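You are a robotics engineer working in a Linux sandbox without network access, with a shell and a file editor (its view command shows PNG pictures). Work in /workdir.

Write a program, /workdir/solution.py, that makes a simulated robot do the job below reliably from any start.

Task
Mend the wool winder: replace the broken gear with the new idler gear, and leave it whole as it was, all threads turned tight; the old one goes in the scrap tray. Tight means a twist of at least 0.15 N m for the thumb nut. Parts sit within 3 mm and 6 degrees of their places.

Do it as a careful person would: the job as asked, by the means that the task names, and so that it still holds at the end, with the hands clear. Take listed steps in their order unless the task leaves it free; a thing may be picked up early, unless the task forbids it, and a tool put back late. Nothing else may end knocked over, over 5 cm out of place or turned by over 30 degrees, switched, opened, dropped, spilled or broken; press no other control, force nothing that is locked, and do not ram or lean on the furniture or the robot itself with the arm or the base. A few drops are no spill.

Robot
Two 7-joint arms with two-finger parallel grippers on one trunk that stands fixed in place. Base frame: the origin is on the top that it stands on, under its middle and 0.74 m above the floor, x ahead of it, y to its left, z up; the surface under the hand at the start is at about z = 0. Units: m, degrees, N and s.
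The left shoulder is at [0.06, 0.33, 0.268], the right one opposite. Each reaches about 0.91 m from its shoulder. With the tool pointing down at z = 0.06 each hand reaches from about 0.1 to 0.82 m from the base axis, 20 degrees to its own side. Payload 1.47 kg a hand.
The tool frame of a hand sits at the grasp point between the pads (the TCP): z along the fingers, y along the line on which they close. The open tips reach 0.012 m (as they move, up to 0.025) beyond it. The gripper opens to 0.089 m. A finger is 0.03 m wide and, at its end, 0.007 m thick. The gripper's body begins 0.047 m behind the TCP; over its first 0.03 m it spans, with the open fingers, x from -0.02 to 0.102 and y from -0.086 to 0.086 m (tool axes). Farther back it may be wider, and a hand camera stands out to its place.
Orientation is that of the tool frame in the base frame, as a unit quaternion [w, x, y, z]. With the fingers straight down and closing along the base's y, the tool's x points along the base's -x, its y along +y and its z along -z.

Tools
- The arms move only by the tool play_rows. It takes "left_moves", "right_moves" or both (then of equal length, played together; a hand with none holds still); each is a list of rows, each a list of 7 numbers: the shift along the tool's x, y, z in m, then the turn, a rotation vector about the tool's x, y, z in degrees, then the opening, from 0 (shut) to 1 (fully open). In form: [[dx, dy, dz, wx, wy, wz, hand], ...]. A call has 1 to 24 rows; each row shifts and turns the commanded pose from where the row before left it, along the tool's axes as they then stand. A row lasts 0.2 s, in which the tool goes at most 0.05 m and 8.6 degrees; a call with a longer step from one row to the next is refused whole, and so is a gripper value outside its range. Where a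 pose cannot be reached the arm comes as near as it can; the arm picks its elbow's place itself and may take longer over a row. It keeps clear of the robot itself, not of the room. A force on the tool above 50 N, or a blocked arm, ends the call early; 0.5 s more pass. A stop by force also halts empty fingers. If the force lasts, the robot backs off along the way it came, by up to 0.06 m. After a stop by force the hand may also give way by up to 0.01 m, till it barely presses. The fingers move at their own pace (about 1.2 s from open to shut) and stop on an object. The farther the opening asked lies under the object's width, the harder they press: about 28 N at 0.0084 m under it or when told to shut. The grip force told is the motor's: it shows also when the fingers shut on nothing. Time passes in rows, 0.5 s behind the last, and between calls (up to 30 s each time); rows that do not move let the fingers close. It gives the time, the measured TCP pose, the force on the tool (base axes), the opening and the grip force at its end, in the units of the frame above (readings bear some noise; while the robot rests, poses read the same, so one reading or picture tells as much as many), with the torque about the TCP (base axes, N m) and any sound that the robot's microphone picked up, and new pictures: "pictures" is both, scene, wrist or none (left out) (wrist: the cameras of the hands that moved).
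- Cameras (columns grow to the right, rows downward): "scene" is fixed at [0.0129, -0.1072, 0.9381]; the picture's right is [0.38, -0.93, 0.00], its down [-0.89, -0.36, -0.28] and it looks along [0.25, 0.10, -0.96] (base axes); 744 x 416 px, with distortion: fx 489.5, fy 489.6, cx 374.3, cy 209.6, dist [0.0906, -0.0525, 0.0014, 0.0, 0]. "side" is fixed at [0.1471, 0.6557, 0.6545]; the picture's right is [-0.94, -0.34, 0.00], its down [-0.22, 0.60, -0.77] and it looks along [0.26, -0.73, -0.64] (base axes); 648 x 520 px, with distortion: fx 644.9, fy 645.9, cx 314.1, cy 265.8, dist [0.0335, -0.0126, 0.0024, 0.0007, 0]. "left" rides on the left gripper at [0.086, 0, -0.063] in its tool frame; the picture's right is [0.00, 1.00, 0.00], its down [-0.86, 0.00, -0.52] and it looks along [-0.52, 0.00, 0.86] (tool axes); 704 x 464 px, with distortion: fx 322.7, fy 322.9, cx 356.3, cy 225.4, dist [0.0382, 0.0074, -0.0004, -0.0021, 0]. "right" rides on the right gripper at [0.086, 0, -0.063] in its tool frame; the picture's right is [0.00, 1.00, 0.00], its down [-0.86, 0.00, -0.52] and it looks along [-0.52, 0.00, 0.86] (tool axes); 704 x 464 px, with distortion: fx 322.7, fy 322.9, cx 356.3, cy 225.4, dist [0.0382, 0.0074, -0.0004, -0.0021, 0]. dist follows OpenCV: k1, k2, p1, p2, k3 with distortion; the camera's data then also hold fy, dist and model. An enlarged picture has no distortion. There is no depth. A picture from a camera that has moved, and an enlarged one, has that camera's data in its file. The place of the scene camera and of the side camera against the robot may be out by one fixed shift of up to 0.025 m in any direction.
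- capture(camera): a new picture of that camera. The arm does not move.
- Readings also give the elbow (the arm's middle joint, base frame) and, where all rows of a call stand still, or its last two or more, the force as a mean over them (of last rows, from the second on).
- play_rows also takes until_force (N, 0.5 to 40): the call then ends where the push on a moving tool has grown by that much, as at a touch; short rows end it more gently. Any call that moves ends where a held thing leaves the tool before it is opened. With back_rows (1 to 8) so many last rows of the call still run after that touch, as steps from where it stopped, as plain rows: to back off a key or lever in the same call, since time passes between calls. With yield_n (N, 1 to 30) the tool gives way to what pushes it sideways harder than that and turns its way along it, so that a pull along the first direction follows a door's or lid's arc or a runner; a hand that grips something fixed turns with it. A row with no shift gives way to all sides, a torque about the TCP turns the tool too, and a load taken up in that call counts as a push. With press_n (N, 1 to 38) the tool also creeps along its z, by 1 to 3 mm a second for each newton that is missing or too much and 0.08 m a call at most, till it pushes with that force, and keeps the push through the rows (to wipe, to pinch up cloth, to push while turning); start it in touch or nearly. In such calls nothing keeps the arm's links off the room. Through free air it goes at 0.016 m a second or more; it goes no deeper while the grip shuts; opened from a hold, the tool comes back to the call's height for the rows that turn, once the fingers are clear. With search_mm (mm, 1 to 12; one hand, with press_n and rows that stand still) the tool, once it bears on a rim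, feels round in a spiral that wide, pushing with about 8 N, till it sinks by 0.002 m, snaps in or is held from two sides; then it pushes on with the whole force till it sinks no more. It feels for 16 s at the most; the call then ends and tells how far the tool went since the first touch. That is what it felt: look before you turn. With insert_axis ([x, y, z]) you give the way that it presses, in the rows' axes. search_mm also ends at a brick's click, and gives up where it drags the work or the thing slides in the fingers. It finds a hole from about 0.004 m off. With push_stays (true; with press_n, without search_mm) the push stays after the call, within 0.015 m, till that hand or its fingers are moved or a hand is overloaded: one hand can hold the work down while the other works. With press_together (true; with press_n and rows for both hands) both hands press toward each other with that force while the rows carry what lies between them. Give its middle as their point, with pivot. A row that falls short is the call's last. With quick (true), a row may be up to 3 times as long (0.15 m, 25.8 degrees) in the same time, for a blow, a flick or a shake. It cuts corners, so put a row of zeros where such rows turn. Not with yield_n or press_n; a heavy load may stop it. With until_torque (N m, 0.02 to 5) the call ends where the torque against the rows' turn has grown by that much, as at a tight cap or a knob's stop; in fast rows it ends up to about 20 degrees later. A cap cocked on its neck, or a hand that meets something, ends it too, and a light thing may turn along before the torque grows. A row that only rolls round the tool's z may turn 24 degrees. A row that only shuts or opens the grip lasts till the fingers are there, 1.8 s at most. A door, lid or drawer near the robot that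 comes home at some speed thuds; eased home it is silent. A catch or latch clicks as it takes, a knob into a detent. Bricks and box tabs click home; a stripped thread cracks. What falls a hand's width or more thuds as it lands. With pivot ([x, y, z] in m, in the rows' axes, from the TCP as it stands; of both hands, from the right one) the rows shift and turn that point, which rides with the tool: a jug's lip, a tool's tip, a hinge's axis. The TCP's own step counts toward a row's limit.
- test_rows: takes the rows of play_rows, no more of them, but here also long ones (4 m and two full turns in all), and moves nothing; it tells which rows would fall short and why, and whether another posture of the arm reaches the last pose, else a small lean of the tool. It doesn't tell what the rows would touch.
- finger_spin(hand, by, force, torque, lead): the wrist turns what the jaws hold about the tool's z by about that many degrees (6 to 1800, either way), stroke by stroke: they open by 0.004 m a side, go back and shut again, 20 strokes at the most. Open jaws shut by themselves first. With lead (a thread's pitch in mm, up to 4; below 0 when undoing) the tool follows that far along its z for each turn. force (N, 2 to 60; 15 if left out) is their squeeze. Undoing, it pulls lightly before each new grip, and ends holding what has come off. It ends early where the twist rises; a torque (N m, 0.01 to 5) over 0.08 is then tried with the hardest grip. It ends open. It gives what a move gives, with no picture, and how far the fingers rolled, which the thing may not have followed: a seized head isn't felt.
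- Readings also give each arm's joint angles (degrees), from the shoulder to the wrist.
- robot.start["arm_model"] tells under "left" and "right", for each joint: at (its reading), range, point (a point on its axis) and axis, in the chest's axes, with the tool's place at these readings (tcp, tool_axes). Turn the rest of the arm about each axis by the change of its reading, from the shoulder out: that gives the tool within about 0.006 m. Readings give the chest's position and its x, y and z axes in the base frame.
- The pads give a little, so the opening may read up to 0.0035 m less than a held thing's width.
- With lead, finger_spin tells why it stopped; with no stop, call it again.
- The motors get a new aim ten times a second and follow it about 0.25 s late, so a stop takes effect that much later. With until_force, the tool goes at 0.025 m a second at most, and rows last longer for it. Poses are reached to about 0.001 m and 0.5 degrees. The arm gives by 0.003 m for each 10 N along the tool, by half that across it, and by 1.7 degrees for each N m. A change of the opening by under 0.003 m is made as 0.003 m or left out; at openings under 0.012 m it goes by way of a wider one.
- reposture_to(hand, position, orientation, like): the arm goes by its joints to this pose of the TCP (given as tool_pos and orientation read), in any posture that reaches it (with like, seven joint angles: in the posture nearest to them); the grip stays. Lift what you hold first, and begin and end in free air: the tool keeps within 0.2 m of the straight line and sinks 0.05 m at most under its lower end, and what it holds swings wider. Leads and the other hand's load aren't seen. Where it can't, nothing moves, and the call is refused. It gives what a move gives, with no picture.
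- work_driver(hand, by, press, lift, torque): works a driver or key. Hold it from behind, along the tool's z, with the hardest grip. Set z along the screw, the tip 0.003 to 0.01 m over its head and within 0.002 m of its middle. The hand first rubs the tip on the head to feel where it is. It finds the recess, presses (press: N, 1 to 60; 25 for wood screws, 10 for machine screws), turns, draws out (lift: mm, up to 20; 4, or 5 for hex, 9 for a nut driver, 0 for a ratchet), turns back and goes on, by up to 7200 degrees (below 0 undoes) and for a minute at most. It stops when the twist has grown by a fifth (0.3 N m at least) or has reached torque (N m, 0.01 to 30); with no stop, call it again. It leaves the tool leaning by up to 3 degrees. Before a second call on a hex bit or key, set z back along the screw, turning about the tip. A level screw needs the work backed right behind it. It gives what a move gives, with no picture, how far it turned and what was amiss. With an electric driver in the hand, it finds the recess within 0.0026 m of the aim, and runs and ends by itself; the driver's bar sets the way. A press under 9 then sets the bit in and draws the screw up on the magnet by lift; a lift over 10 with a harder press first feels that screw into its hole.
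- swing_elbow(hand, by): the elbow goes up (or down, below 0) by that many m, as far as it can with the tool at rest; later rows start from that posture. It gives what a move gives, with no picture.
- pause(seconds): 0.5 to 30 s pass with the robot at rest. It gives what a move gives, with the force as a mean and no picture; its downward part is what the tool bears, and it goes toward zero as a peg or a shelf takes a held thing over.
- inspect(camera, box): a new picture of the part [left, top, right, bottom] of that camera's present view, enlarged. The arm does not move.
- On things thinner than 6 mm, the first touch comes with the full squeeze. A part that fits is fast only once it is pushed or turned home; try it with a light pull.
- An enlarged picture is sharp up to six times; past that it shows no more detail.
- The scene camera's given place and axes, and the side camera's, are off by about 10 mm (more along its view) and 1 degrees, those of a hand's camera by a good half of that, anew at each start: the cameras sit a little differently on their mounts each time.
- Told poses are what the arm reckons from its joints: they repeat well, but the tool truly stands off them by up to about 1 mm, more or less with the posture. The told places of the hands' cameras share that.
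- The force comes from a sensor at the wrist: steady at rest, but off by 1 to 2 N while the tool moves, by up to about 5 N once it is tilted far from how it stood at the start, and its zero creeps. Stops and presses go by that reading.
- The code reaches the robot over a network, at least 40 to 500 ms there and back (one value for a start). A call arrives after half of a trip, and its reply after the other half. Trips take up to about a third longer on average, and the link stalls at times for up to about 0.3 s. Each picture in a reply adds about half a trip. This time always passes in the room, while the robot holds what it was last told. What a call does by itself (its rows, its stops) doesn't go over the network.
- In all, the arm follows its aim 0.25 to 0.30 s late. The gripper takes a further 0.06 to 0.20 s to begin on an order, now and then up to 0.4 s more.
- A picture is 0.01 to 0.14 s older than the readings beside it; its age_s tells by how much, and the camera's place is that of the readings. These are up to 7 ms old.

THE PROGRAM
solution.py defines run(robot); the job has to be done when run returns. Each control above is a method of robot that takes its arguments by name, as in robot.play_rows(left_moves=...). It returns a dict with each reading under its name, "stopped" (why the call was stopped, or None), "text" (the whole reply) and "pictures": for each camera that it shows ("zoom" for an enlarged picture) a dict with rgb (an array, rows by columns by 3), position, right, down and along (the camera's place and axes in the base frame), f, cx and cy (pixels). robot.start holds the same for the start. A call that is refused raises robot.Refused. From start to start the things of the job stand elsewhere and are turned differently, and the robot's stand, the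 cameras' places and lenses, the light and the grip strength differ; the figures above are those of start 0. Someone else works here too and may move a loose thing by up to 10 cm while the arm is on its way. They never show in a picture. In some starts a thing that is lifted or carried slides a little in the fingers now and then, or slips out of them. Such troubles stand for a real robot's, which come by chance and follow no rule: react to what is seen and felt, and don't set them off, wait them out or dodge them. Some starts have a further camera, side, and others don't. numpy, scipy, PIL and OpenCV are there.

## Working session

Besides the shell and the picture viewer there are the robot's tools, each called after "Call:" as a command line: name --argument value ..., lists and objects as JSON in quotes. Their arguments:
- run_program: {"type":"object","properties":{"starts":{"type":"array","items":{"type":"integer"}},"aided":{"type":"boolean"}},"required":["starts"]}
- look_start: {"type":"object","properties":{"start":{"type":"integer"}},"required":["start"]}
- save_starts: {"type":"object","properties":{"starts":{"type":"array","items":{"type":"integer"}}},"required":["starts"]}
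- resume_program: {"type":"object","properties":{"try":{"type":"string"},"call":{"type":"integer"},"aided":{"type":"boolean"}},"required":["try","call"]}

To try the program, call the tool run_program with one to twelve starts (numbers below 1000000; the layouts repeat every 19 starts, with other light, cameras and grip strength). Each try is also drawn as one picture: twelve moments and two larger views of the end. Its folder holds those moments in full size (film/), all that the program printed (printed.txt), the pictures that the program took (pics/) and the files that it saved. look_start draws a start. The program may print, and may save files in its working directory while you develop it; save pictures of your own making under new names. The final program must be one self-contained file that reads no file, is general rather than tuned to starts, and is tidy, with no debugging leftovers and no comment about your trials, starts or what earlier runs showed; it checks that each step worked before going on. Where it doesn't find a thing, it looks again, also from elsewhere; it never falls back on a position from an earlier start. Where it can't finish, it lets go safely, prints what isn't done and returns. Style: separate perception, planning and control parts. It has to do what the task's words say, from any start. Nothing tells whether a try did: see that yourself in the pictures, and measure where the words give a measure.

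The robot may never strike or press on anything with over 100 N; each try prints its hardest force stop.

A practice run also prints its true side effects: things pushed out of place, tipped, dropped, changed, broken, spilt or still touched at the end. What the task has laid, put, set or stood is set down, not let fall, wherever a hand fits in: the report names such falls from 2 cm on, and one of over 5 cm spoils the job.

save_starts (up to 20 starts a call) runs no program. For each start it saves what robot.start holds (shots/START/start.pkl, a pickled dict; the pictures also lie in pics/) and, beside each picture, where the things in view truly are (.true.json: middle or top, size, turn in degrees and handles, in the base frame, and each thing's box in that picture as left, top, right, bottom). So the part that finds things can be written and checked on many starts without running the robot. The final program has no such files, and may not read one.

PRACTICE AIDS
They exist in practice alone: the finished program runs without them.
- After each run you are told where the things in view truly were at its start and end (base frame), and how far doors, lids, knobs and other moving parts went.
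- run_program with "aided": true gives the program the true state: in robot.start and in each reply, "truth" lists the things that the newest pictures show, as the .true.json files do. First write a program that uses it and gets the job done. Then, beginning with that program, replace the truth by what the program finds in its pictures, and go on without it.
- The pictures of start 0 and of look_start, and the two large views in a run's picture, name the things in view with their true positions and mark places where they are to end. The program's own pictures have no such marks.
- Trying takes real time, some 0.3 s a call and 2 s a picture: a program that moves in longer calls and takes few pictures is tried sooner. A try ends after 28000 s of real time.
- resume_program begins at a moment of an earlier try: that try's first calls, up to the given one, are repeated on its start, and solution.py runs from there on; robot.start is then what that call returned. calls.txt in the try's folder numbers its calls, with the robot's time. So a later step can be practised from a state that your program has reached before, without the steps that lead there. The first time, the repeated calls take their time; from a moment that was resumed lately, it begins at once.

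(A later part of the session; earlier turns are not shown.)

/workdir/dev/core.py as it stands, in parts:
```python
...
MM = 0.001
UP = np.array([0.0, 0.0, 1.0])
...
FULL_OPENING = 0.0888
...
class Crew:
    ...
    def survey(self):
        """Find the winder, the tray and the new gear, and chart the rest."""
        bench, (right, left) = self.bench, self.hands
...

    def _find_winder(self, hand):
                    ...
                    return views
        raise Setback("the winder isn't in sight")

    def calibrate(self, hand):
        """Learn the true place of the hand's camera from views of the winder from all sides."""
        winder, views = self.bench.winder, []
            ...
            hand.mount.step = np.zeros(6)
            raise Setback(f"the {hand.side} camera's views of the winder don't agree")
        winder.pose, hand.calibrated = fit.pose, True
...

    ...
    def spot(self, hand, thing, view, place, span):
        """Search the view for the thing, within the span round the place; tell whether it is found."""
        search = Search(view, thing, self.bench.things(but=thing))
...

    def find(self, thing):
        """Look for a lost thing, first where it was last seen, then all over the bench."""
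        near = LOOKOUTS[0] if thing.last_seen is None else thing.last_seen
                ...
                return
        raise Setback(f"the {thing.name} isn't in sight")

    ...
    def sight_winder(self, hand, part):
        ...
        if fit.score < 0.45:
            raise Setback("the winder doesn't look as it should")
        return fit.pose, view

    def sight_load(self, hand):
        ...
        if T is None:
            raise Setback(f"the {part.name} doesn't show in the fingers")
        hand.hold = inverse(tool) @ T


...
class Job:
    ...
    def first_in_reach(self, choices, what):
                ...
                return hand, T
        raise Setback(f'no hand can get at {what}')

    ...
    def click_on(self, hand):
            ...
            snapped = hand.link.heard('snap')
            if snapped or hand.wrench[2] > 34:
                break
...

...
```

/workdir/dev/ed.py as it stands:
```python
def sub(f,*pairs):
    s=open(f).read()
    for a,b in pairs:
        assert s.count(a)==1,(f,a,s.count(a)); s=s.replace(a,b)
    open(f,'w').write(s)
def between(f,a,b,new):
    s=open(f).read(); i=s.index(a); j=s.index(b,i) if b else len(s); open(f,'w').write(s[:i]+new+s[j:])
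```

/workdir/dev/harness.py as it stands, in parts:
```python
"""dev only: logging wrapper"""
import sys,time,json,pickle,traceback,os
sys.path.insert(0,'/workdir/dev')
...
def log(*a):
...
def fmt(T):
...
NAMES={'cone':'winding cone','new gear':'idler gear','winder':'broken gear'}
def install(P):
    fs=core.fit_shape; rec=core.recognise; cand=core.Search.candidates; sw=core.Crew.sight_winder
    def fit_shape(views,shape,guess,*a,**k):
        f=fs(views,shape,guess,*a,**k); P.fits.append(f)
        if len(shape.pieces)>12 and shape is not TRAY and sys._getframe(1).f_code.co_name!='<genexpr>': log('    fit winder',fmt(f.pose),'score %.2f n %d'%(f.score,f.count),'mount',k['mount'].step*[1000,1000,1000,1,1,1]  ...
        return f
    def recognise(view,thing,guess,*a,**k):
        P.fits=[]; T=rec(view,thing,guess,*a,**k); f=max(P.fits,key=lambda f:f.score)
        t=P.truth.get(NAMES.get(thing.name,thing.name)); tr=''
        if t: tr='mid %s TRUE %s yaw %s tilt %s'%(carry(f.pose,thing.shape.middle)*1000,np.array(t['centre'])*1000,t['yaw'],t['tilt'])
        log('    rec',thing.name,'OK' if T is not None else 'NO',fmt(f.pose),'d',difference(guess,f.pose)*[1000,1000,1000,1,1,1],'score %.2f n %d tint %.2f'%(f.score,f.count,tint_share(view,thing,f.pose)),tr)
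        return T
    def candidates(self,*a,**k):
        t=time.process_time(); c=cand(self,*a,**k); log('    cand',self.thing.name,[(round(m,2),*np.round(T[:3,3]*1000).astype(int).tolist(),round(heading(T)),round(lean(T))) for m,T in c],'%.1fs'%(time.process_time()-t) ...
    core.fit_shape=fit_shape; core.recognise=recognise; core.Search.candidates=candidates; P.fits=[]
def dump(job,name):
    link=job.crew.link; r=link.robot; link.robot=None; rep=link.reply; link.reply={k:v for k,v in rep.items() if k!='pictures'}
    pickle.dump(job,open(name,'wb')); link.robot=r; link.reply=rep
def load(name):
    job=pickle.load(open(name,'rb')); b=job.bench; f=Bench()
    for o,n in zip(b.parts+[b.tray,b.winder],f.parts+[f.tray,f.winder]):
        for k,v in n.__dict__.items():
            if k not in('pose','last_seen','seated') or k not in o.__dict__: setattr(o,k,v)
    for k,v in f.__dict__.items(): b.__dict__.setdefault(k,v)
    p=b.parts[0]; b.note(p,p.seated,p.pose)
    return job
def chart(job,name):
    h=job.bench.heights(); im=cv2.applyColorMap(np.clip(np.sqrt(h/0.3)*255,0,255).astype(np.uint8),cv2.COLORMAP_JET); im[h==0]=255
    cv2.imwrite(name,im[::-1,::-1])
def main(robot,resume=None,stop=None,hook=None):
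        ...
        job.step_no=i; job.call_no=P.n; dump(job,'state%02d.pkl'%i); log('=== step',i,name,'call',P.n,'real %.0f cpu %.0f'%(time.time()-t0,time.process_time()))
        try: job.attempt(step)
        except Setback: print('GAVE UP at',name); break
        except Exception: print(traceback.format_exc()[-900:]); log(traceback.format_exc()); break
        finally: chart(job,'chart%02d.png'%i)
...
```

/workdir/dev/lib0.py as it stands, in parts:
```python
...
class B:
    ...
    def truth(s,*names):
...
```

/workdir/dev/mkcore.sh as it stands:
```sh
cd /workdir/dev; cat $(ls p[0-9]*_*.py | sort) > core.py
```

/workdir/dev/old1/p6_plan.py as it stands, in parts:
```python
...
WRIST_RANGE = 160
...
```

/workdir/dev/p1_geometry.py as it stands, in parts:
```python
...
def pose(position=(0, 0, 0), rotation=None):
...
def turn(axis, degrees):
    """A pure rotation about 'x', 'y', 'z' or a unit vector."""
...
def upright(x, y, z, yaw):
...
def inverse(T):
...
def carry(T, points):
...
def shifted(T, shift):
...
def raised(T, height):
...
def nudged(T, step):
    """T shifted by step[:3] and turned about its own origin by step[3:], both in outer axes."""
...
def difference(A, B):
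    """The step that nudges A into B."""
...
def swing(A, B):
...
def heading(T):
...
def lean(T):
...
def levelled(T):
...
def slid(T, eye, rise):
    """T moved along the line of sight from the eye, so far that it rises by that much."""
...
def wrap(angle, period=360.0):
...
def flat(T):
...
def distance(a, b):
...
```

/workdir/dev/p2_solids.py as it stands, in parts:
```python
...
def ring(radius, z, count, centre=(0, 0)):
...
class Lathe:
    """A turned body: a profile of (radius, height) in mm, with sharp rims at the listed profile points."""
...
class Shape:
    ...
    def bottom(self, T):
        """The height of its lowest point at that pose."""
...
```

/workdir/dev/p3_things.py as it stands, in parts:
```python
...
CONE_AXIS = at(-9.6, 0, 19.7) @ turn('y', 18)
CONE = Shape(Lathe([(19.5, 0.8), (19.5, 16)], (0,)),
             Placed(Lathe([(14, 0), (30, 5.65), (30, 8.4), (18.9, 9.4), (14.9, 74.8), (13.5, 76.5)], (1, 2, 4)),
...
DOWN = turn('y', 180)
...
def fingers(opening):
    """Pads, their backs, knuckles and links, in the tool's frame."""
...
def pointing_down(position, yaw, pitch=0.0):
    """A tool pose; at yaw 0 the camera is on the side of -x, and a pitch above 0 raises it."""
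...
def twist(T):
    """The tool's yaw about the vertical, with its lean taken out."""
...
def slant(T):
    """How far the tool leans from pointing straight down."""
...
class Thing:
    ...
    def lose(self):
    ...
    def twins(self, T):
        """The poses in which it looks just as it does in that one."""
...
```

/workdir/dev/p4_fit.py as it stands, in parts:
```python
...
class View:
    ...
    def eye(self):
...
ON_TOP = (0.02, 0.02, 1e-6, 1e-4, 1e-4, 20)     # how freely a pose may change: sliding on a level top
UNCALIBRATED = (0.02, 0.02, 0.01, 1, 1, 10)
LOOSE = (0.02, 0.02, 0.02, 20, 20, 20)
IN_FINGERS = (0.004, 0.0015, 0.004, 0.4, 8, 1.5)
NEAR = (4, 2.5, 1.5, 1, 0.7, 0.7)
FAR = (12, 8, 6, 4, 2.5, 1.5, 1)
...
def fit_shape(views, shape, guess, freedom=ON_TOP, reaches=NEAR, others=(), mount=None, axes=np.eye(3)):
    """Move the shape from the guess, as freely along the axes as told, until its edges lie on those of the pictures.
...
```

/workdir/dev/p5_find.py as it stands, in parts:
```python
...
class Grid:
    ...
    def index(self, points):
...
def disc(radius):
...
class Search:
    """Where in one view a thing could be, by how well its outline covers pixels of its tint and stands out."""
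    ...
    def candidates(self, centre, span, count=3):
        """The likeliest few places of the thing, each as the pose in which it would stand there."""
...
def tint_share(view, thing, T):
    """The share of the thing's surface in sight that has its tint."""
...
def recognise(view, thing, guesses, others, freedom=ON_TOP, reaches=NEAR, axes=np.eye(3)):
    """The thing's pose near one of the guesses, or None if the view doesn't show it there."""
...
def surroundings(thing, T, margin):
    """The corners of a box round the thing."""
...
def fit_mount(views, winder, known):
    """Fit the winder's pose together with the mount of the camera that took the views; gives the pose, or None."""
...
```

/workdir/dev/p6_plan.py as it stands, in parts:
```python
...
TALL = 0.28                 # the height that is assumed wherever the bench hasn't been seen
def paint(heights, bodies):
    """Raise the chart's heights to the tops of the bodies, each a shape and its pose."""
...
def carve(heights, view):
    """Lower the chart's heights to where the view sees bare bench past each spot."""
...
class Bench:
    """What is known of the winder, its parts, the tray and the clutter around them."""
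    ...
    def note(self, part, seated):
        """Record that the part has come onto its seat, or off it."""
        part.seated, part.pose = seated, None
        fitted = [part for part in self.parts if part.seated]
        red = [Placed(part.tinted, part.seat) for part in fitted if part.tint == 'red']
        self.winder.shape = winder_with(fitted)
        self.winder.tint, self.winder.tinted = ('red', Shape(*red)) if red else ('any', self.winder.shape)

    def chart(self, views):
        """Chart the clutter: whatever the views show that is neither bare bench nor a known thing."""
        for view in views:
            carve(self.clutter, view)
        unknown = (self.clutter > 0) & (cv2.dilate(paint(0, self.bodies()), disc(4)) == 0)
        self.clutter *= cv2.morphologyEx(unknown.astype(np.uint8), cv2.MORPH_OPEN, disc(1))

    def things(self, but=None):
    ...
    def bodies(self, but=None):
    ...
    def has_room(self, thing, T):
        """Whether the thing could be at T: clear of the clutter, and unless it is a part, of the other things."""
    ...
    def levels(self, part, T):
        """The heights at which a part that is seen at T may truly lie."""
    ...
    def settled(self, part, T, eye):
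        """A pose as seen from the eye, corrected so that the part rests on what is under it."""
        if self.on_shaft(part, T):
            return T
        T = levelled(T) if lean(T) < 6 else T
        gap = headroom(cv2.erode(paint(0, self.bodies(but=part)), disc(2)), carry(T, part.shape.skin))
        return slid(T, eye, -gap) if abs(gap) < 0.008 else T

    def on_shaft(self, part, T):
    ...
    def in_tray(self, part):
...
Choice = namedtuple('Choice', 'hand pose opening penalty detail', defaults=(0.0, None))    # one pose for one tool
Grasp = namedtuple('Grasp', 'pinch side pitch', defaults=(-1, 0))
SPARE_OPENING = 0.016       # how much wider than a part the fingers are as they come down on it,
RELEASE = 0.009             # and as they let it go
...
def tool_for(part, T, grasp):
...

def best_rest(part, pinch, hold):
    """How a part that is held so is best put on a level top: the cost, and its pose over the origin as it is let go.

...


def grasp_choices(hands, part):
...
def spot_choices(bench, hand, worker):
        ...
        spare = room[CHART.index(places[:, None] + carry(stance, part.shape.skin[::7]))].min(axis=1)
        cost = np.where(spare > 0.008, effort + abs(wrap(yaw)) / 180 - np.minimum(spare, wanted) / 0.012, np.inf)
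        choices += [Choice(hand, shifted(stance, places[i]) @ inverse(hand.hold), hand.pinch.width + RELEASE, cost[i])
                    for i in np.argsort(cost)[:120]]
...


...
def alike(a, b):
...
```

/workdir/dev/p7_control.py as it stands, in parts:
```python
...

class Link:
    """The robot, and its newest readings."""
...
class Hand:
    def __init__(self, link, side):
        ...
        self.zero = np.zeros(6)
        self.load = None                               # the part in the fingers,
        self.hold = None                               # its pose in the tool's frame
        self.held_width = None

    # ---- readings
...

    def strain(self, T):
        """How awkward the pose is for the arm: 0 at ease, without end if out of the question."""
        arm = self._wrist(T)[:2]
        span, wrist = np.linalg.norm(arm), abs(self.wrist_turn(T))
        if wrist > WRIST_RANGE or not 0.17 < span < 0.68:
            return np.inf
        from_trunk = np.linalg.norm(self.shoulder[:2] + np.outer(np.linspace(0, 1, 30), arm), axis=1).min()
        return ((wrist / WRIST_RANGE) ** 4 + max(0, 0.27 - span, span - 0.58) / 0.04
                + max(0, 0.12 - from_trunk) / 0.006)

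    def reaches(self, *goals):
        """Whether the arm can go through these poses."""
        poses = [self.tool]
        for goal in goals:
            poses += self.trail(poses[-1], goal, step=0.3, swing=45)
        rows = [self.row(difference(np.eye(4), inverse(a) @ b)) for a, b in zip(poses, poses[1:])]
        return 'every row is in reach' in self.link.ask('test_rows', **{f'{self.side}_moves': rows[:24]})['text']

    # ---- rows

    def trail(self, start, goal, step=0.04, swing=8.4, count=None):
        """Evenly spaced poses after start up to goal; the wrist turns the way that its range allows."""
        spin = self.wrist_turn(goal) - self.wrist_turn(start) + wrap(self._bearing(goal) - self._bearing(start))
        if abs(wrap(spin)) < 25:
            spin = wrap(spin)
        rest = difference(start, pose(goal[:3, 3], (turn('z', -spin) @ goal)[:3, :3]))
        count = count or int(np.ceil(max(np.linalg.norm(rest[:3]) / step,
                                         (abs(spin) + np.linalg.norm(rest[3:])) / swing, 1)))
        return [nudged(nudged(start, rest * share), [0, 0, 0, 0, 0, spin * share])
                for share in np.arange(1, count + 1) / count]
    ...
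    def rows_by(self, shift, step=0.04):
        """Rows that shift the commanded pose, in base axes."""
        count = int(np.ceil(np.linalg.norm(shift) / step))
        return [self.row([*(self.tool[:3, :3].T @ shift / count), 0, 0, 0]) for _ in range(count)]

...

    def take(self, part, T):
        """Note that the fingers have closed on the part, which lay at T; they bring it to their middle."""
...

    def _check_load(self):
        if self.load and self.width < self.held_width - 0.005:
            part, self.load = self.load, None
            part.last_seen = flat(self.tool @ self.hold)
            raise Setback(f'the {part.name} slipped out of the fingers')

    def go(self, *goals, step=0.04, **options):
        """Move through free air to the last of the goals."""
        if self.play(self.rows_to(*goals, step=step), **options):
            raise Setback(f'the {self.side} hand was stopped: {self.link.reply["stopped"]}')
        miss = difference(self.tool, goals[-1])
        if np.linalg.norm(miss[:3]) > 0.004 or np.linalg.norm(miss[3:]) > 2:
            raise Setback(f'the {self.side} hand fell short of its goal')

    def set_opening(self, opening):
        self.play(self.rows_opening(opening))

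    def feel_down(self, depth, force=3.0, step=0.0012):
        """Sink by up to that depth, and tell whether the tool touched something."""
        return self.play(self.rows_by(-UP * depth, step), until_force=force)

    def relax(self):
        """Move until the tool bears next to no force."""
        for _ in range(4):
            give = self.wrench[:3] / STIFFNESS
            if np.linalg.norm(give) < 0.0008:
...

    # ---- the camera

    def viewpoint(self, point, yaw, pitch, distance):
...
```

```bash
cd /workdir/dev; cat > e.py <<'E'
from ed import *
sub('p6_plan.py',
('''        cost = np.where(spare > 0.008, effort + abs(wrap(yaw)) / 180 - np.minimum(spare, wanted) / 0.012, np.inf)
''','''        wrist = worker.wrist_turn(shifted(stance, bench.winder.pose[:3, 3]) @ usual_grip(part)) * (part.period == 360)
        cost = effort + abs(wrap(yaw)) / 180 + (wrist / 140) ** 4 - np.minimum(spare, wanted) / 0.012
        cost[spare < 0.008] = np.inf
'''),
('''def best_rest(''','''def usual_grip(part):
    return tool_for(part, np.eye(4), Grasp(part.pinches[0]))


def best_rest('''))
sub('p7_control.py',
('''class Link:''','''class OutOfReach(Setback):
    """No hand can get to any of the poses that would do."""


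class Link:'''),
('''        self.load = None                               # the part in the fingers,
        self.hold = None                               # its pose in the tool's frame
''','''        self.load = None                               # the part in the fingers,
        self.pinch = None                              # where they have it,
        self.hold = None                               # and its pose in the tool's frame
'''))
between('p7_control.py','    def strain(self, T):','    # ---- rows','''    def strain(self, T):
        """How awkward the pose is for the arm: 0 at ease, without end if out of the question."""
        arm = self._wrist(T)[:2]
        span, wrist = np.hypot(*arm), abs(self.wrist_turn(T))
        if wrist > WRIST_RANGE or not 0.17 < span < 0.68:
            return np.inf
        from_trunk = np.hypot(*(self.shoulder[:2] + arm * np.clip(-self.shoulder[:2] @ arm / span ** 2, 0, 1)))
        gripper = np.array([self.shoulder[:2] + arm, flat(T @ self.camera)])
        from_other_arm = np.hypot(*(gripper - self.shoulder[:2] * [1, -1]).T).min()
        return ((wrist / WRIST_RANGE) ** 4 + max(0, 0.27 - span, span - 0.58) / 0.04
                + max(0, 0.12 - from_trunk) / 0.006 + max(0, 0.23 - from_other_arm) / 0.015)

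    def facing(self, point, wrist):
        """The tool's yaw over the point with the last joint about so far from the middle of its range."""
        return -self.outward * wrist - self.wrist_turn(pointing_down(point, 0))

    def strain_over(self, place):
        point = (*place, 0.0)
        return self.strain(pointing_down(point, self.facing(point, 90)))

    def reaches(self, *goals):
        """Whether the arm can go through these poses."""
        poses = [self.tool]
        for goal in goals:
            poses += self.trail(poses[-1], goal, step=0.3, sweep=45)
        rows = [self.row(difference(np.eye(4), inverse(a) @ b)) for a, b in zip(poses, poses[1:])]
        return 'every row is in reach' in self.link.ask('test_rows', **{f'{self.side}_moves': rows[:24]})['text']

''')
sub('p7_control.py',
('def trail(self, start, goal, step=0.04, swing=8.4, count=None):','def trail(self, start, goal, step=0.04, sweep=8.4, count=None):'),
('(abs(spin) + np.linalg.norm(rest[3:])) / swing, 1)))','(abs(spin) + np.linalg.norm(rest[3:])) / sweep, 1)))'),
('''        count = int(np.ceil(np.linalg.norm(shift) / step))
''','''        count = max(1, int(np.ceil(np.linalg.norm(shift) / step)))
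'''))
between('p7_control.py','    def take(self, part, T):','    def relax(self):','''    def _check_load(self):
        if self.load and self.width < self.held_width - 0.005:
            raise Setback(f'the {self.forget_load().name} slipped out of the fingers')

    def go(self, *goals, step=0.04, **options):
        """Move through free air to the last of the goals."""
        if self.play(self.rows_to(*goals, step=step), **options):
            raise Setback(f'the {self.side} hand was stopped: {self.link.reply["stopped"]}')
        miss = difference(self.tool, goals[-1])
        if np.linalg.norm(miss[:3]) > 0.004 or np.linalg.norm(miss[3:]) > 2:
            raise Setback(f'the {self.side} hand fell short of its goal')

    def lift(self, height, force, step=0.005):
        """Rise by that height unless something resists with that force; tell whether the way was free."""
        return not self.play(self.rows_by(UP * height, step) + self.still(1), until_force=force)

    def feel_down(self, height):
        """Sink until the tool meets something, or to 5 mm under the height; gives how far above that it ends."""
        for _ in range(3):
            self.play(self.rows_by(UP * (height - 0.005 - self.tool[2, 3]), 0.0012), until_force=3.5)
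            if self.tool[2, 3] < height + 0.002:
                break
        return self.tool[2, 3] - height

''')
sub('p7_control.py',
('''    # ---- the camera
''','''    # ---- the fingers

    def set_opening(self, opening):
        self.play(self.rows_opening(opening))

    def close_on(self, part, pinch, T):
        """Shut the fingers on the part, which lies at T; they bring it to their middle."""
        self.set_opening(pinch.width - SQUEEZE)
        if not -0.005 < self.width - pinch.width < 0.003:
            raise Setback(f"the fingers didn't close on the {part.name}")
        self.load, self.pinch, self.held_width = part, pinch, self.width
        self.hold = inverse(self.tool) @ T
        self.hold[1, 3] -= (self.hold @ pinch.frame)[1, 3]

    def forget_load(self):
        part, self.load = self.load, None
        part.last_seen = flat(self.tool @ self.hold)
        return part

    def let_go(self):
        """Open the fingers and draw them up."""
        if self.load:
            self.forget_load()
        self.play(self.rows_opening(max(self.opening, self.width + RELEASE)) + self.still(1))
        if not self.lift(0.06, force=6):
            raise Setback(f'the {self.side} hand is caught')

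    # ---- the camera
'''))
E
python3 e.py
cat > p8_crew.py <<'E'


# ======================================================================================
# Control: the two hands as a crew that travels over the bench and looks for things
# ======================================================================================

LOOKOUTS = [(0.25, 0.0), (0.2, 0.18), (0.24, -0.28), (0.42, 0.14), (0.4, -0.2), (0.14, 0.08), (0.14, -0.12),
            (0.3, 0.34), (0.3, -0.42)]
HOVER = 0.06


class Crew:
    """The right hand works on the winder; the left one fetches what the right one can't reach."""

    def __init__(self, robot, bench):
        self.link, self.bench = Link(robot), bench
        self.worker, self.helper = self.hands = Hand(self.link, 'right'), Hand(self.link, 'left')
        self.uncharted = []                            # wide views that aren't in the chart yet
        self.wrists = cycle((100, -60, 20))

    # ---- getting about

    def travel(self, hand, goal, *beyond):
        """Take the hand to the goal if it can get there, and on through the poses beyond; tell whether it went."""
        for route in plan_routes(self.bench, hand, goal)[:3]:
            if hand.reaches(*route, *beyond):
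                hand.go(*route)
                hand.raise_elbow()
                return True
        return False

    def park(self, hand):
        if distance(hand.tool[:3, 3], hand.rest[:3, 3]) > 0.02 and not self.travel(hand, hand.rest):
            hand.reposture(hand.rest)

    def approach(self, choices, hover, what, but=None):
        """Bring a hand to a hover over the best of the choices that it can reach; gives that choice."""
        missed = []
        for choice in rank(self.bench, choices, but):
            hand = choice.hand
            if sum(other.hand is hand for other in missed) < 10 and not any(alike(choice, other) for other in missed):
                self.park(self.helper if hand is self.worker else self.worker)
                if not hand.load:
                    hand.opening = choice.opening
                if self.travel(hand, raised(choice.pose, hover), choice.pose):
                    return choice
                missed.append(choice)
        for hand in {choice.hand for choice in missed}:
            hand.reposture(hand.rest)
        raise OutOfReach(f'no hand can get at {what}')

    def overlook(self, place, wrist, hands):
        """A wide view from high over the place, and the hand that took it."""
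        point = np.array([*place, 0.0])
        choices = [Choice(hand, hand.viewpoint(point, hand.facing(point, wrist + off), pitch, 0.46), FULL_OPENING,
                          abs(off) / 40 + abs(pitch - 22) / 10 + 3 * (hand is self.helper))
                   for hand, off, pitch in product(hands, range(-160, 161, 40), (22, 8, 36))]
        hand = self.approach(choices, 0, 'the lookout').hand
        self.uncharted.append(hand.look())
        return hand, self.uncharted[-1]

    # ---- the first look round

    def survey(self):
        """Find the winder, the tray and the new gear, and chart the rest."""
        self.helper.reposture(self.helper.rest)
        self.worker.reposture(pointing_down((0.33, -0.1, CLEAR_HEIGHT), -30))
        self._find_winder()
        self.calibrate(self.worker)
        wanted = [self.bench.tray, self.bench.parts[-1]]
        for place in LOOKOUTS[1:3]:
            hand, view = self.overlook(place, 100, [self.worker])
            for thing in wanted:
                if thing.pose is None:
                    self.spot(hand, thing, view, place, 0.3)
        for thing in wanted:
            if thing.pose is None:
                self.find(thing)
        self.update_chart()

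    def _find_winder(self):
        winder, wrist = self.bench.winder, next(self.wrists)
        for place in LOOKOUTS[:5]:
            _, view = self.overlook(place, wrist, [self.worker])
            T = recognise(view, winder, Search(view, winder, []).candidates(place, 0.3), [], UNCALIBRATED, FAR)
            if T is not None:
                winder.pose = upright(*flat(T), 0, heading(T))
                return
        raise Setback("the winder isn't in sight")

    def calibrate(self, hand):
        """Learn the true place of the hand's camera from views of the winder from all sides."""
        winder, views = self.bench.winder, []
        middle = carry(winder.pose, (0, 0, 0.04))
        for wrist in (125, 35, -50, -125):
            choices = [Choice(hand, hand.viewpoint(middle, hand.facing(middle, wrist + off), pitch, 0.4 + pitch / 700),
                              FULL_OPENING, abs(off) / 10 + pitch / 3) for off in (0, 20, -20) for pitch in (0, 10, 20, 30)]
            self.approach(choices, 0, 'a view of the winder')
            views.append(hand.look())
        T = fit_mount(views, winder, self.bench.things(but=winder))
        if T is None:
            raise Setback(f"the {hand.side} camera's views of the winder don't agree")
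        hand.calibrated = True
        if hand is self.worker:
            winder.pose = T
            self.uncharted += views

    def update_chart(self):
        self.bench.chart(self.uncharted)
        self.uncharted = []

    # ---- finding one thing

    def identify(self, hand, thing, guess):
        """Look closely whether the thing lies near that pose, a part any way up; its pose, or None."""
        bench, others = self.bench, self.bench.bodies(but=thing)
        view = hand.look(surroundings(thing, guess, 0.03))
        if thing not in bench.parts:
            return recognise(view, thing, [guess], others, ON_TOP, FAR[2:])
        tumbles = Search(view, thing, bench.things(but=thing)).tumbles(carry(guess, thing.shape.middle)[:2])
        guesses = [slid(T, view.eye, z) for T in tumbles for z in bench.levels(thing, T)]
        T = recognise(view, thing, guesses, others, LOOSE, FAR[3:] + NEAR[3:])
        return None if T is None else bench.settled(thing, T, view.eye)

    def spot(self, hand, thing, view, place, span):
        """Search the view for the thing, within the span round the place; tell whether it is found."""
        for guess in Search(view, thing, self.bench.things(but=thing)).candidates(place, span):
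            if self.bench.has_room(thing, guess):
                thing.pose = self.identify(hand, thing, guess)
                if thing.pose is not None:
                    return True
        return False

    def find(self, thing):
        """Look for a lost thing, first where it was last seen, then all over the bench."""
        near = LOOKOUTS[0] if thing.last_seen is None else thing.last_seen
        for place in [near, near] + sorted(LOOKOUTS, key=lambda place: distance(place, near)):
            try:
                hand, view = self.overlook(place, next(self.wrists), self.hands)
            except OutOfReach:
                continue
            if not hand.calibrated:
                self.calibrate(hand)
                hand, view = self.overlook(place, 100, [hand])
            if self.spot(hand, thing, view, place, 0.25):
                return
        raise Setback(f"the {thing.name} isn't in sight")

    def locate(self, thing):
        if thing.pose is None:
            self.find(thing)
            self.update_chart()

    def confirm(self, hand, thing, T):
        """Measure a loose thing from close by, or search round about; tell whether it lies at T as thought."""
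        thing.pose, thing.last_seen = None, flat(T)
        view = hand.look(surroundings(thing, T, 0.012))
        standing = lean(T) < 0.01 and not (thing in self.bench.parts and self.bench.on_shaft(thing, T))
        seen = recognise(view, thing, [T], self.bench.bodies(), ON_TOP if standing else LOOSE)
        if seen is None:
            self.spot(hand, thing, hand.look(), flat(T), 0.13)
            return False
        thing.pose = seen if standing else self.bench.settled(thing, seen, view.eye)
        return distance(T[:3, 3], thing.pose[:3, 3]) < 0.006

    # ---- looking at the work in hand

    def _view_of_seat(self, part):
        seat = self.bench.winder.pose @ part.seat
        return self.worker.look(np.vstack([surroundings(part, seat, 0.01), carry(seat, ring(0.062, 0, 8))]))

    def sight_winder(self, part):
        """The winder's pose as the working hand sees it from where it is, over the part's seat."""
        winder = self.bench.winder
        fit = fit_shape([self._view_of_seat(part)], winder.shape, winder.pose, STANDING_FAST, NEAR[1:])
        if fit.score < 0.45:
            raise Setback("the winder doesn't look as it should")
        return fit.pose

    def sight_load(self, hand):
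        """Measure how the held part sits in the fingers, in which it may have slid."""
        part, tool = hand.load, hand.tool
        T = tool @ hand.hold
        view = hand.look(surroundings(part, T, 0.01), at_load=True)
        guesses = [raised(T, -slide) for slide in (0, 0.004, 0.008)]
        guesses += [nudged(guesses[1], [0, 0, 0, *(tool[:3, 1] * angle)]) for angle in (10, -10)]
        T = recognise(view, part, guesses, [], IN_FINGERS, axes=tool[:3, :3])
        if T is None:
            raise Setback(f"the {part.name} doesn't show in the fingers")
        hand.hold = inverse(tool) @ T

    def shows_seated(self, part, seat):
        """Whether the part, just let go, is seen on its seat."""
        T = recognise(self._view_of_seat(part), part, [seat], self.bench.bodies(), ON_SEAT, NEAR[1:])
        return T is not None and distance(T[:3, 3], seat[:3, 3]) < 0.003
E
cat > p9_job.py <<'E'


# ======================================================================================
# Control: clicking parts on, and turning the thumb nut
# ======================================================================================

STROKE = 90.0               # degrees that the nut is turned between two grips
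LEAD = 0.00025              # how far it moves along its thread in a stroke
THREAD = 0.0064             # how far it stands above its seat when the thread begins to take
TIGHT = 0.22                # N m


def click_on(hand):
    """Push the held part straight down until it snaps on."""
    hand.tare()
    for _ in range(12):
        hand.play(hand.rows_by(hand.wrench[:3] / STIFFNESS * [1, 1, 0] - UP * 0.0016) + hand.still(2))
        snapped = hand.link.heard('snap')
        if snapped or hand.wrench[2] > 32:
            break
    hand.relax()
    if not snapped:
        raise Setback(f"the {hand.load.name} didn't click on")


class NutRunner:
    """Turns the thumb nut in strokes that are short enough for the fingers to stay clear of the shafts."""

    def __init__(self, hand, nut, seat):
        self.hand, self.nut, self.seat = hand, nut, seat
        self.width = nut.pinches[0].width

    def _reach_back(self, height, way):
        """Open the fingers and bring them to the start of a stroke that way (1 tightens), the nut at that height."""
        hand, start = self.hand, raised(self.seat @ usual_grip(self.nut), height) @ turn('z', -way * STROKE / 2)
        hand.play(hand.rows_opening(self.width + 0.01) + hand.still(1))
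        if swing(pose(), pose(rotation=(turn('z', twist(start) - twist(hand.tool)) @ hand.tool @ inverse(start))[:3, :3])) > 1.5:
            hand.go(start)
        return hand.rows_by(start[:3, 3] - hand.tool[:3, 3]) + hand.rows_rolling(wrap(twist(hand.tool) - twist(start)))

    def _stroke(self, way, pace=23):
        return self.hand.rows_opening(self.width - SQUEEZE) + self.hand.rows_rolling(way * STROKE, pace)

    def _two_strokes(self, height, way):
        hand = self.hand
        hand.play(self._reach_back(height, way) + self._stroke(way)
                  + hand.rows_opening(self.width + 0.01) + hand.rows_rolling(-way * STROKE) + self._stroke(way) + hand.still(1))
        if hand.width < self.width - 0.005:
            raise Setback("the fingers didn't close on the thumb nut")

    def _comes_up(self):
        """Try the nut with a light pull."""
        height = self.hand.tool[2, 3]
        free = self.hand.lift(0.005, force=5, step=0.001)
        if not free:
            self.hand.play(self.hand.rows_by(UP * (height - self.hand.tool[2, 3])))
        return free

    def undo(self, height):
        """Turn the nut back from that height over its seat, until it lifts off its thread in the fingers."""
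        for turned in np.arange(0, 1.6 * THREAD, 2 * LEAD):
            self._two_strokes(min(height + turned + LEAD, THREAD), -1)
            if self._comes_up():
                return
        raise Setback("the thumb nut doesn't come off")

    def start(self):
        """Start the held nut, which rests on its stud, on the thread."""
        hand = self.hand
        axis = hand.tool @ hand.hold
        hand.play(hand.rows_to(raised(axis, -0.001) @ turn('z', -STROKE / 2) @ inverse(hand.hold)))
        if self._comes_up():
            raise Setback("the thumb nut's thread doesn't take")
        hand.forget_load()

    def run_down(self):
        """Run the nut down, briskly until its last turn, and then until it meets the plate."""
        hand = self.hand
        for height in np.arange(THREAD - LEAD, 6 * LEAD, -2 * LEAD):
            self._two_strokes(height, 1)
        for height in np.arange(4, -12, -1) * LEAD:
            hand.play(self._reach_back(max(height, 0), 1) + hand.still(2))
            if hand.play(self._stroke(1, pace=5.7), until_torque=0.08):
                return
        raise Setback("the thumb nut doesn't come to a stop")

    def tighten(self):
        """Turn on in small steps until the wrist feels the twist that is asked, and some to spare."""
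        hand, peak = self.hand, 0.0
        for _ in range(3):
            hand.play(self._reach_back(0, 1) + hand.still(2))
            hand.tare()
            hand.set_opening(self.width - SQUEEZE)
            for _ in range(10):
                hand.play(hand.rows_rolling(6, 2))
                peak = max(peak, hand.wrench[5])
                if peak >= TIGHT:
                    return
        if peak < 0.17:
            raise Setback("the thumb nut doesn't get tight")


# ======================================================================================
# The job
# ======================================================================================

SHAFT_TOPS = 0.076          # the height at which a part's underside is clear of the shafts
TRIES = 7


class Job:
    def __init__(self, robot):
        self.bench = Bench()
        self.crew = Crew(robot, self.bench)

    def steps(self):
        cone, crank, nut, plate, broken, new = self.bench.parts
        return ([('look over the bench', self.crew.survey)]
                + [(f'take off the {part.name}', partial(self.lay_aside, part)) for part in (cone, crank, nut, plate)]
                + [('put the broken gear in the scrap tray', partial(self.scrap, broken))]
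                + [(f'fit the {part.name}', partial(self.fit, part)) for part in (new, plate, nut, crank, cone)]
                + [('take the hands away', self.withdraw)])

    def attempt(self, step):
        """Do a step, trying again after setbacks, every other time with a new grasp; tell whether it got done."""
        for count in range(TRIES):
            try:
                if count:
                    self.back_off(empty_handed=count % 2 == 0)
                step()
                return True
            except Setback as setback:
                print(f'Setback: {setback}.')
        return False

    def back_off(self, empty_handed):
        """Get the hands up and away from the work; a part that doesn't come along is left where it is."""
        for hand in self.crew.hands:
            if hand.tool[2, 3] < 0.16 and not (hand.load and hand.lift(0.04, force=8)):
                hand.let_go()
            if hand.load and empty_handed:
                self.set_down(hand)

    def withdraw(self):
        for hand in self.crew.hands:
            self.crew.park(hand)

    def give_up(self):
        """Put down what is held, if need be on the spot, and take the hands away."""
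        if not self.attempt(partial(self.back_off, empty_handed=True)):
            for hand in self.crew.hands:
                if hand.load:
                    self.attempt(partial(self.lower, hand, hand.tool[2, 3] - hand.load.shape.bottom(hand.tool @ hand.hold), np.inf))
        self.attempt(self.withdraw)

    # ---- taking hold

    def take(self, part):
        """Get the part into a hand, from wherever it is; gives that hand."""
        for hand in self.crew.hands:
            if hand.load is part:
                return hand
        if not part.seated:
            self.crew.locate(part)
        return self.take_off(part) if part.seated or self.bench.on_shaft(part, part.pose) else self.pick_up(part)

    def come_down(self, hand, tool):
        """Lower the open fingers from a hover round what they are to take."""
        hand.go(raised(tool, hand.tool[2, 3] - tool[2, 3] - 0.01), tool, step=0.005, until_force=4)

    def take_off(self, part):
        """Take a part off its shaft, and lift it clear."""
        bench, hand = self.bench, self.crew.worker
        pinch, grip = part.pinches[0], usual_grip(part)
        seat = bench.winder.pose @ part.seat
        T = seat if part.seated else min(part.twins(part.pose), key=partial(swing, seat))
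        self.crew.approach([Choice(hand, T @ grip, pinch.width + SPARE_OPENING)], HOVER, f'the {part.name}', but=part)
        if part.seated:
            T = seat = self.crew.sight_winder(part) @ part.seat
        elif self.crew.confirm(hand, part, T):
            T = min(part.twins(part.pose), key=partial(swing, seat))
        else:
            raise Setback(f'the {part.name} has moved')
        self.come_down(hand, T @ grip)
        if part.fixing == 'thread':
            NutRunner(hand, part, raised(levelled(T), seat[2, 3] - T[2, 3])).undo(T[2, 3] - seat[2, 3])
            T = hand.tool @ inverse(grip)
        hand.close_on(part, pinch, T)
        bench.note(part, seated=False)
        if not hand.lift(max(0.02, SHAFT_TOPS - T[2, 3]), force=38 if part.fixing == 'click' else 15, step=0.004):
            raise Setback(f"the {part.name} doesn't come off")
        return hand

    def pick_up(self, part):
        """Take a loose part with the hand that is best placed for it."""
        crew = self.crew
        for _ in range(4):
            crew.locate(part)
            choices, T = grasp_choices(crew.hands, part), part.pose
            try:
                hand, tool, _, _, grasp = crew.approach(choices, HOVER, f'the {part.name}', but=part)
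            except OutOfReach:
                part.lose()
                raise
            if not hand.calibrated:
                crew.calibrate(hand)
            elif crew.confirm(hand, part, T):
                break
        else:
            raise Setback(f"the {part.name} doesn't stay in one place")
        T, grip = part.pose, inverse(T) @ tool
        tool = tool_for(part, T, grasp)
        self.come_down(hand, T @ grip if tool is None else tool)
        if not crew.confirm(hand, part, T):
            raise Setback(f'the {part.name} was moved')
        T = part.pose
        part.lose()
        hand.close_on(part, grasp.pinch, T)
        if not hand.lift(0.015, force=15):
            raise Setback(f'the {part.name} is caught')
        return hand

    # ---- putting down

    def lower(self, hand, height, leeway=0.012):
        """Lower the held part until it touches, as it should with the tool at about that height, and let go."""
        part = hand.load
        hand.play(hand.rows_by(UP * (height + 0.012 - hand.tool[2, 3]), 0.005), until_force=4)
        if not -0.004 < hand.feel_down(height) < leeway:
            raise Setback(f"the {part.name} didn't meet the surface where it should")
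        hand.let_go()

    def set_down(self, hand):
        """Put the held part on a free spot of the bench, and look how it lies there."""
        part = hand.load
        tool = self.crew.approach(spot_choices(self.bench, hand, self.crew.worker), 0.04, 'a free spot').pose
        self.lower(hand, tool[2, 3])
        self.crew.confirm(hand, part, self.bench.settled(part, tool @ hand.hold, tool @ hand.hold @ [0, 0, 1, 1]))

    def lay_aside(self, part):
        self.set_down(self.take(part))
        self.crew.locate(part)

    def scrap(self, gear):
        crew, tray = self.crew, self.bench.tray
        if not gear.seated and not any(hand.load for hand in crew.hands):
            crew.locate(gear)
            if self.bench.in_tray(gear):
                return
        hand = self.take_upright(gear)
        crew.locate(tray)
        T = tray.pose
        tool = crew.approach(tray_choices(self.bench, hand), HOVER, 'the scrap tray').pose
        if not crew.confirm(hand, tray, T):
            raise Setback('the scrap tray was moved')
        tool = shifted(tool, tray.pose[:3, 3] - T[:3, 3])
        hand.go(raised(tool, HOVER - 0.01))
        self.lower(hand, tool[2, 3], leeway=0.008)
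        crew.confirm(hand, tray, tray.pose)
        crew.confirm(hand, gear, upright(*flat(tool @ hand.hold), 0.004, heading(tool @ hand.hold)))
        crew.locate(tray)
        if not self.bench.in_tray(gear):
            raise Setback("the broken gear isn't seen in the tray")

    # ---- building the winder up again

    def take_upright(self, part):
        """Get the part into the working hand, under it and the right way up, by way of the bench if need be."""
        for _ in range(5):
            hand = self.take(part)
            if hand is self.crew.worker and slant(inverse(hand.hold)) < 12:
                return hand
            self.set_down(hand)
        raise Setback(f"the {part.name} can't be stood up")

    def fit(self, part):
        bench, crew = self.bench, self.crew
        hand = self.take_upright(part)
        hover = max(0.03, SHAFT_TOPS - part.seat[2, 3])
        place = crew.approach(seat_choices(bench, hand), hover, f"the {part.name}'s seat").detail
        crew.sight_load(hand)
        seat = crew.sight_winder(part) @ place
        tool = seat @ inverse(hand.hold)
        hand.go(raised(tool, hover - 0.003))
        height = tool[2, 3] + {'thread': THREAD, 'click': 0.001}.get(part.fixing, 0.0)
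        hand.play(hand.rows_by(UP * (height + 0.016 - hand.tool[2, 3]), 0.004), until_force=3.5)
        gap = hand.feel_down(height)
        if not -0.004 < gap < 0.002:
            raise Setback(f'the {part.name} stops {gap / MM:.0f} mm above its seat')
        if part.fixing == 'click':
            click_on(hand)
        elif part.fixing == 'thread':
            runner = NutRunner(hand, part, seat)
            runner.start()
            runner.run_down()
            runner.tighten()
        hand.let_go()
        if not crew.shows_seated(part, seat):
            raise Setback(f"the {part.name} isn't seen on its seat")
        bench.note(part, seated=True)


def run(robot):
    job = Job(robot)
    steps = job.steps()
    for done, (_, step) in enumerate(steps):
        if not job.attempt(step):
            job.give_up()
            print('Not done: ' + '; '.join(name for name, _ in steps[done:]) + '.')
            return
    print('The winder is mended, and the broken gear is in the scrap tray.')
E
python3 - <<'E'
import sys; sys.path.insert(0,'/workdir/dev')
from ed import *
sub('p4_fit.py',('''IN_FINGERS = (''','''STANDING_FAST = (0.002, 0.002, 0.001, 0.1, 0.1, 0.4)
ON_SEAT = (0.002, 0.002, 0.002, 1, 1, 4)
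IN_FINGERS = ('''))
E
sh mkcore.sh; python3 -c "import core"
```

```text
(no output)
```

```bash
cd /workdir/dev; cat > e.py <<'E'
from ed import *
sub('p3_things.py',("Lathe([(19.5, 0.8), (19.5, 16)], (0,))","Lathe([(18.7, 0), (19.5, 0.8), (19.5, 16)], (1,))"))
sub('p6_plan.py',
('''        for view in views:
            carve(self.clutter, view)
        unknown = (self.clutter > 0) & (cv2.dilate(paint(0, self.bodies()), disc(4)) == 0)
        self.clutter *= cv2.morphologyEx(unknown.astype(np.uint8), cv2.MORPH_OPEN, disc(1))
''','''        explained = (self.clutter >= TALL) & (cv2.dilate(paint(0, self.bodies()), disc(4)) > 0)
        for view in views:
            carve(self.clutter, view)
        self.clutter *= cv2.morphologyEx(((self.clutter > 0) & ~explained).astype(np.uint8), cv2.MORPH_OPEN, disc(1))
'''),
('''        if self.on_shaft(part, T):
            return T
        T = levelled(T) if lean(T) < 6 else T
''','''        T = levelled(T) if lean(T) < 6 else T
        if self.on_shaft(part, T):
            return T
'''))
sub('p7_control.py',
('''        self.play(self.rows_opening(max(self.opening, self.width + RELEASE)) + self.still(1))
''','''        if self.opening < self.width - 0.002:
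            self.play(self.rows_opening(self.width + RELEASE) + self.still(1))
'''))
sub('p9_job.py',
('''    hand.tare()
    for _ in range(12):''','''    for _ in range(12):'''),
('hand.wrench[2] > 32','hand.wrench[2] > 34'),
('''        self.hand, self.nut, self.seat = hand, nut, seat
        self.width = nut.pinches[0].width
''','''        self.hand, self.grip, self.width = hand, seat @ usual_grip(nut), nut.pinches[0].width
'''),
('''raised(self.seat @ usual_grip(self.nut), height)''','raised(self.grip, height)'),
('''        if swing(pose(), pose(rotation=(turn('z', twist(start) - twist(hand.tool)) @ hand.tool @ inverse(start))[:3, :3])) > 1.5:
            hand.go(start)
''',''),
('''        hand.forget_load()
''','''        hand.forget_load()
        hand.set_opening(self.width + 0.01)
        hand.go(raised(self.grip, THREAD))
'''),
('''        if part.fixing == 'thread':
            NutRunner(hand, part, raised(levelled(T), seat[2, 3] - T[2, 3])).undo(T[2, 3] - seat[2, 3])
            T = hand.tool @ inverse(grip)
        hand.close_on(part, pinch, T)
        bench.note(part, seated=False)
''','''        bench.note(part, seated=False)
        if part.fixing == 'thread':
            height = T[2, 3] - seat[2, 3]
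            NutRunner(hand, part, raised(T, -height)).undo(height)
            T = hand.tool @ inverse(grip)
        hand.close_on(part, pinch, T)
'''),
('''        self.crew.confirm(hand, part, self.bench.settled(part, tool @ hand.hold, tool @ hand.hold @ [0, 0, 1, 1]))
''','''        T = tool @ hand.hold
        self.crew.confirm(hand, part, raised(T, -part.shape.bottom(T)))
'''),
('''        seat = crew.sight_winder(part) @ place
        tool = seat @ inverse(hand.hold)
        hand.go(raised(tool, hover - 0.003))
''','''        winder = crew.sight_winder(part)
        tool = winder @ place @ inverse(hand.hold)
        hand.go(raised(tool, hover - 0.003))
        hand.tare()
'''),
('NutRunner(hand, part, seat)\n','NutRunner(hand, part, winder @ part.seat)\n'),
('crew.shows_seated(part, seat)','crew.shows_seated(part, winder @ place)'))
sub('p6_plan.py',('''        part.seated, part.pose = seated, None
''','''        part.seated, part.pose = seated, None
        if self.winder.pose is not None:
            part.last_seen = flat(self.winder.pose @ part.seat)
'''))
between('harness.py','def install(P):','def dump','''def install(P):
    fs=core.fit_shape; rec=core.recognise; cand=core.Search.candidates; rk=core.rank
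    def fit_shape(views,shape,guess,*a,**k):
        f=fs(views,shape,guess,*a,**k); P.fits.append(f)
        if sys._getframe(1).f_code.co_name!='recognise': log('    fit winder',fmt(f.pose),'score %.2f n %d'%(f.score,f.count),'mount',k['mount'].step*[1000,1000,1000,1,1,1] if k.get('mount') else '')
        return f
    def recognise(view,thing,guesses,*a,**k):
        P.fits=[]; t0=time.process_time(); T=rec(view,thing,guesses,*a,**k)
        if not P.fits: log('    rec',thing.name,'no guesses'); return T
        f=max(P.fits,key=lambda f:f.score)
        t=P.truth.get(NAMES.get(thing.name,thing.name)); tr=''
        if t: tr='mid %s TRUE %s yaw %s tilt %s'%(carry(f.pose,thing.shape.middle)*1000,np.array(t['centre'])*1000,t.get('yaw'),t.get('tilt'))
        log('    rec',thing.name,'OK' if T is not None else 'NO',fmt(f.pose),'d',difference(guesses[0],f.pose)*[1000,1000,1000,1,1,1],'score %.2f n %d tint %.2f'%(f.score,f.count,tint_share(view,thing,f.pose)),'fits %d %.1fs'%(len(P.fits),time.process_time()-t0),tr)
        return T
    def candidates(self,*a,**k):
        t=time.process_time(); c=cand(self,*a,**k); log('    cand',self.thing.name,[(*np.round(T[:2,3]*1000).astype(int).tolist(),round(heading(T))) for T in c],'%.1fs'%(time.process_time()-t)); return c
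    def rank(bench,choices,but=None):
        t=time.process_time(); r=rk(bench,choices,but)
        log('    rank %d of %d'%(len(r),len(choices)),*[('%s %s pen %.1f str %.1f'%(c.hand.side[0],fmt(c.pose@DOWN),c.penalty,c.hand.strain(c.pose)),(c.detail.side,c.detail.pitch) if isinstance(c.detail,Grasp) else '') for c in r[:1]],'%.1fs'%(time.process_time()-t)); return r
    core.fit_shape=fit_shape; core.recognise=recognise; core.Search.candidates=candidates; core.rank=rank; P.fits=[]
''')
between('harness.py','def load(name):','def chart','''def load(name):
    job=pickle.load(open(name,'rb')); b=job.bench; f=Bench()
    held={h.side:(h.load.pinches.index(h.pinch) if h.load else None) for h in job.crew.hands}
    for o,n in zip(b.parts+[b.tray,b.winder],f.parts+[f.tray,f.winder]):
        for k,v in n.__dict__.items():
            if k not in('pose','last_seen','seated') or k not in o.__dict__: setattr(o,k,v)
    for k,v in f.__dict__.items(): b.__dict__.setdefault(k,v)
    p=b.parts[0]; T,ls=p.pose,p.last_seen; b.note(p,p.seated); p.pose,p.last_seen=T,ls
    return job
''')
sub('harness.py',('''        try: job.attempt(step)
        except Setback: print('GAVE UP at',name); break
''','''        try:
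            if not job.attempt(step): print('GAVE UP at',name); job.give_up(); break
'''),('import sys,time,json,pickle,traceback,os','import sys,time,json,pickle,traceback,os,warnings; warnings.simplefilter("ignore",DeprecationWarning)'))
E
python3 e.py; sh mkcore.sh; cat > t1.py <<'E'
from ov import *
import time,os
class R:
    Refused=Exception
for run in ['030_start%d'%i for i in (3,7,8,9,10,11,12,13,15,17)]+['029_start4','026_start2']:
    f=sorted(glob.glob(f'/workdir/runs/{run}/state*.pkl')); f=[x for x in f if 'state00' not in x][0]
    old=pickle.load(open(f,'rb')); s=int(run.split('start')[1])
    R.start=pickle.load(open(f'/workdir/shots/{s}/start.pkl','rb'))
    job=Job(R); b=job.bench; b.clutter=old.bench.clutter; b.winder.pose=old.bench.winder.pose; b.tray.pose=old.bench.tray.pose; b.parts[-1].pose=old.bench.parts[-1].pose
    hand=job.crew.worker; out=[]
    for part in b.parts[:5]:
        tool=b.winder.pose@part.seat@usual_grip(part)
        r=rank(b,[Choice(hand,tool,part.pinches[0].width+SPARE_OPENING)],part)
        b.note(part,False); hand.load,hand.pinch,hand.hold=part,part.pinches[0],inverse(usual_grip(part))
        q=Rotation.from_matrix(tool[:3,:3]).as_quat(); job.crew.link.reply=dict(R.start,right_tool_pos=tool[:3,3],right_orientation=[q[3],*q[:3]])
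        seat=len(rank(b,seat_choices(b,hand)))
        t=time.time(); c=rank(b,spot_choices(b,hand,hand) if part.name!='broken gear' else tray_choices(b,hand)); 
        if c: part.pose=c[0].pose@hand.hold
        out.append('%d/%d/%d %s'%(len(r),seat,len(c),(np.round(part.pose[:2,3]*1000).astype(int).tolist(),round(heading(part.pose))) if c else None))
    hand.load=None; g=b.parts[-1]; c=rank(b,grasp_choices(job.crew.hands,g),g)
    print(s,*out,'%.1fs'%(time.time()-t),'gear',len(c),[(x.hand.side[0],x.detail.pitch,round(twist(x.pose))) for x in c[:3]])
for p in b.parts: print(p.name,fmt(usual_grip(p)@DOWN))
E
python3 t1.py
```

```text
Traceback (most recent call last):
  File "/workdir/dev/t1.py", line 13, in <module>
    r=rank(b,[Choice(hand,tool,part.pinches[0].width+SPARE_OPENING)],part)
  File "/workdir/dev/core.py", line 1033, in rank
    cost = choice.penalty + choice.hand.strain(choice.pose)
                            ~~~~~~~~~~~~~~~~~~^^^^^^^^^^^^^
  File "/workdir/dev/core.py", line 1164, in strain
    if wrist > WRIST_RANGE or not 0.17 < span < 0.68:
               ^^^^^^^^^^^
NameError: name 'WRIST_RANGE' is not defined
```

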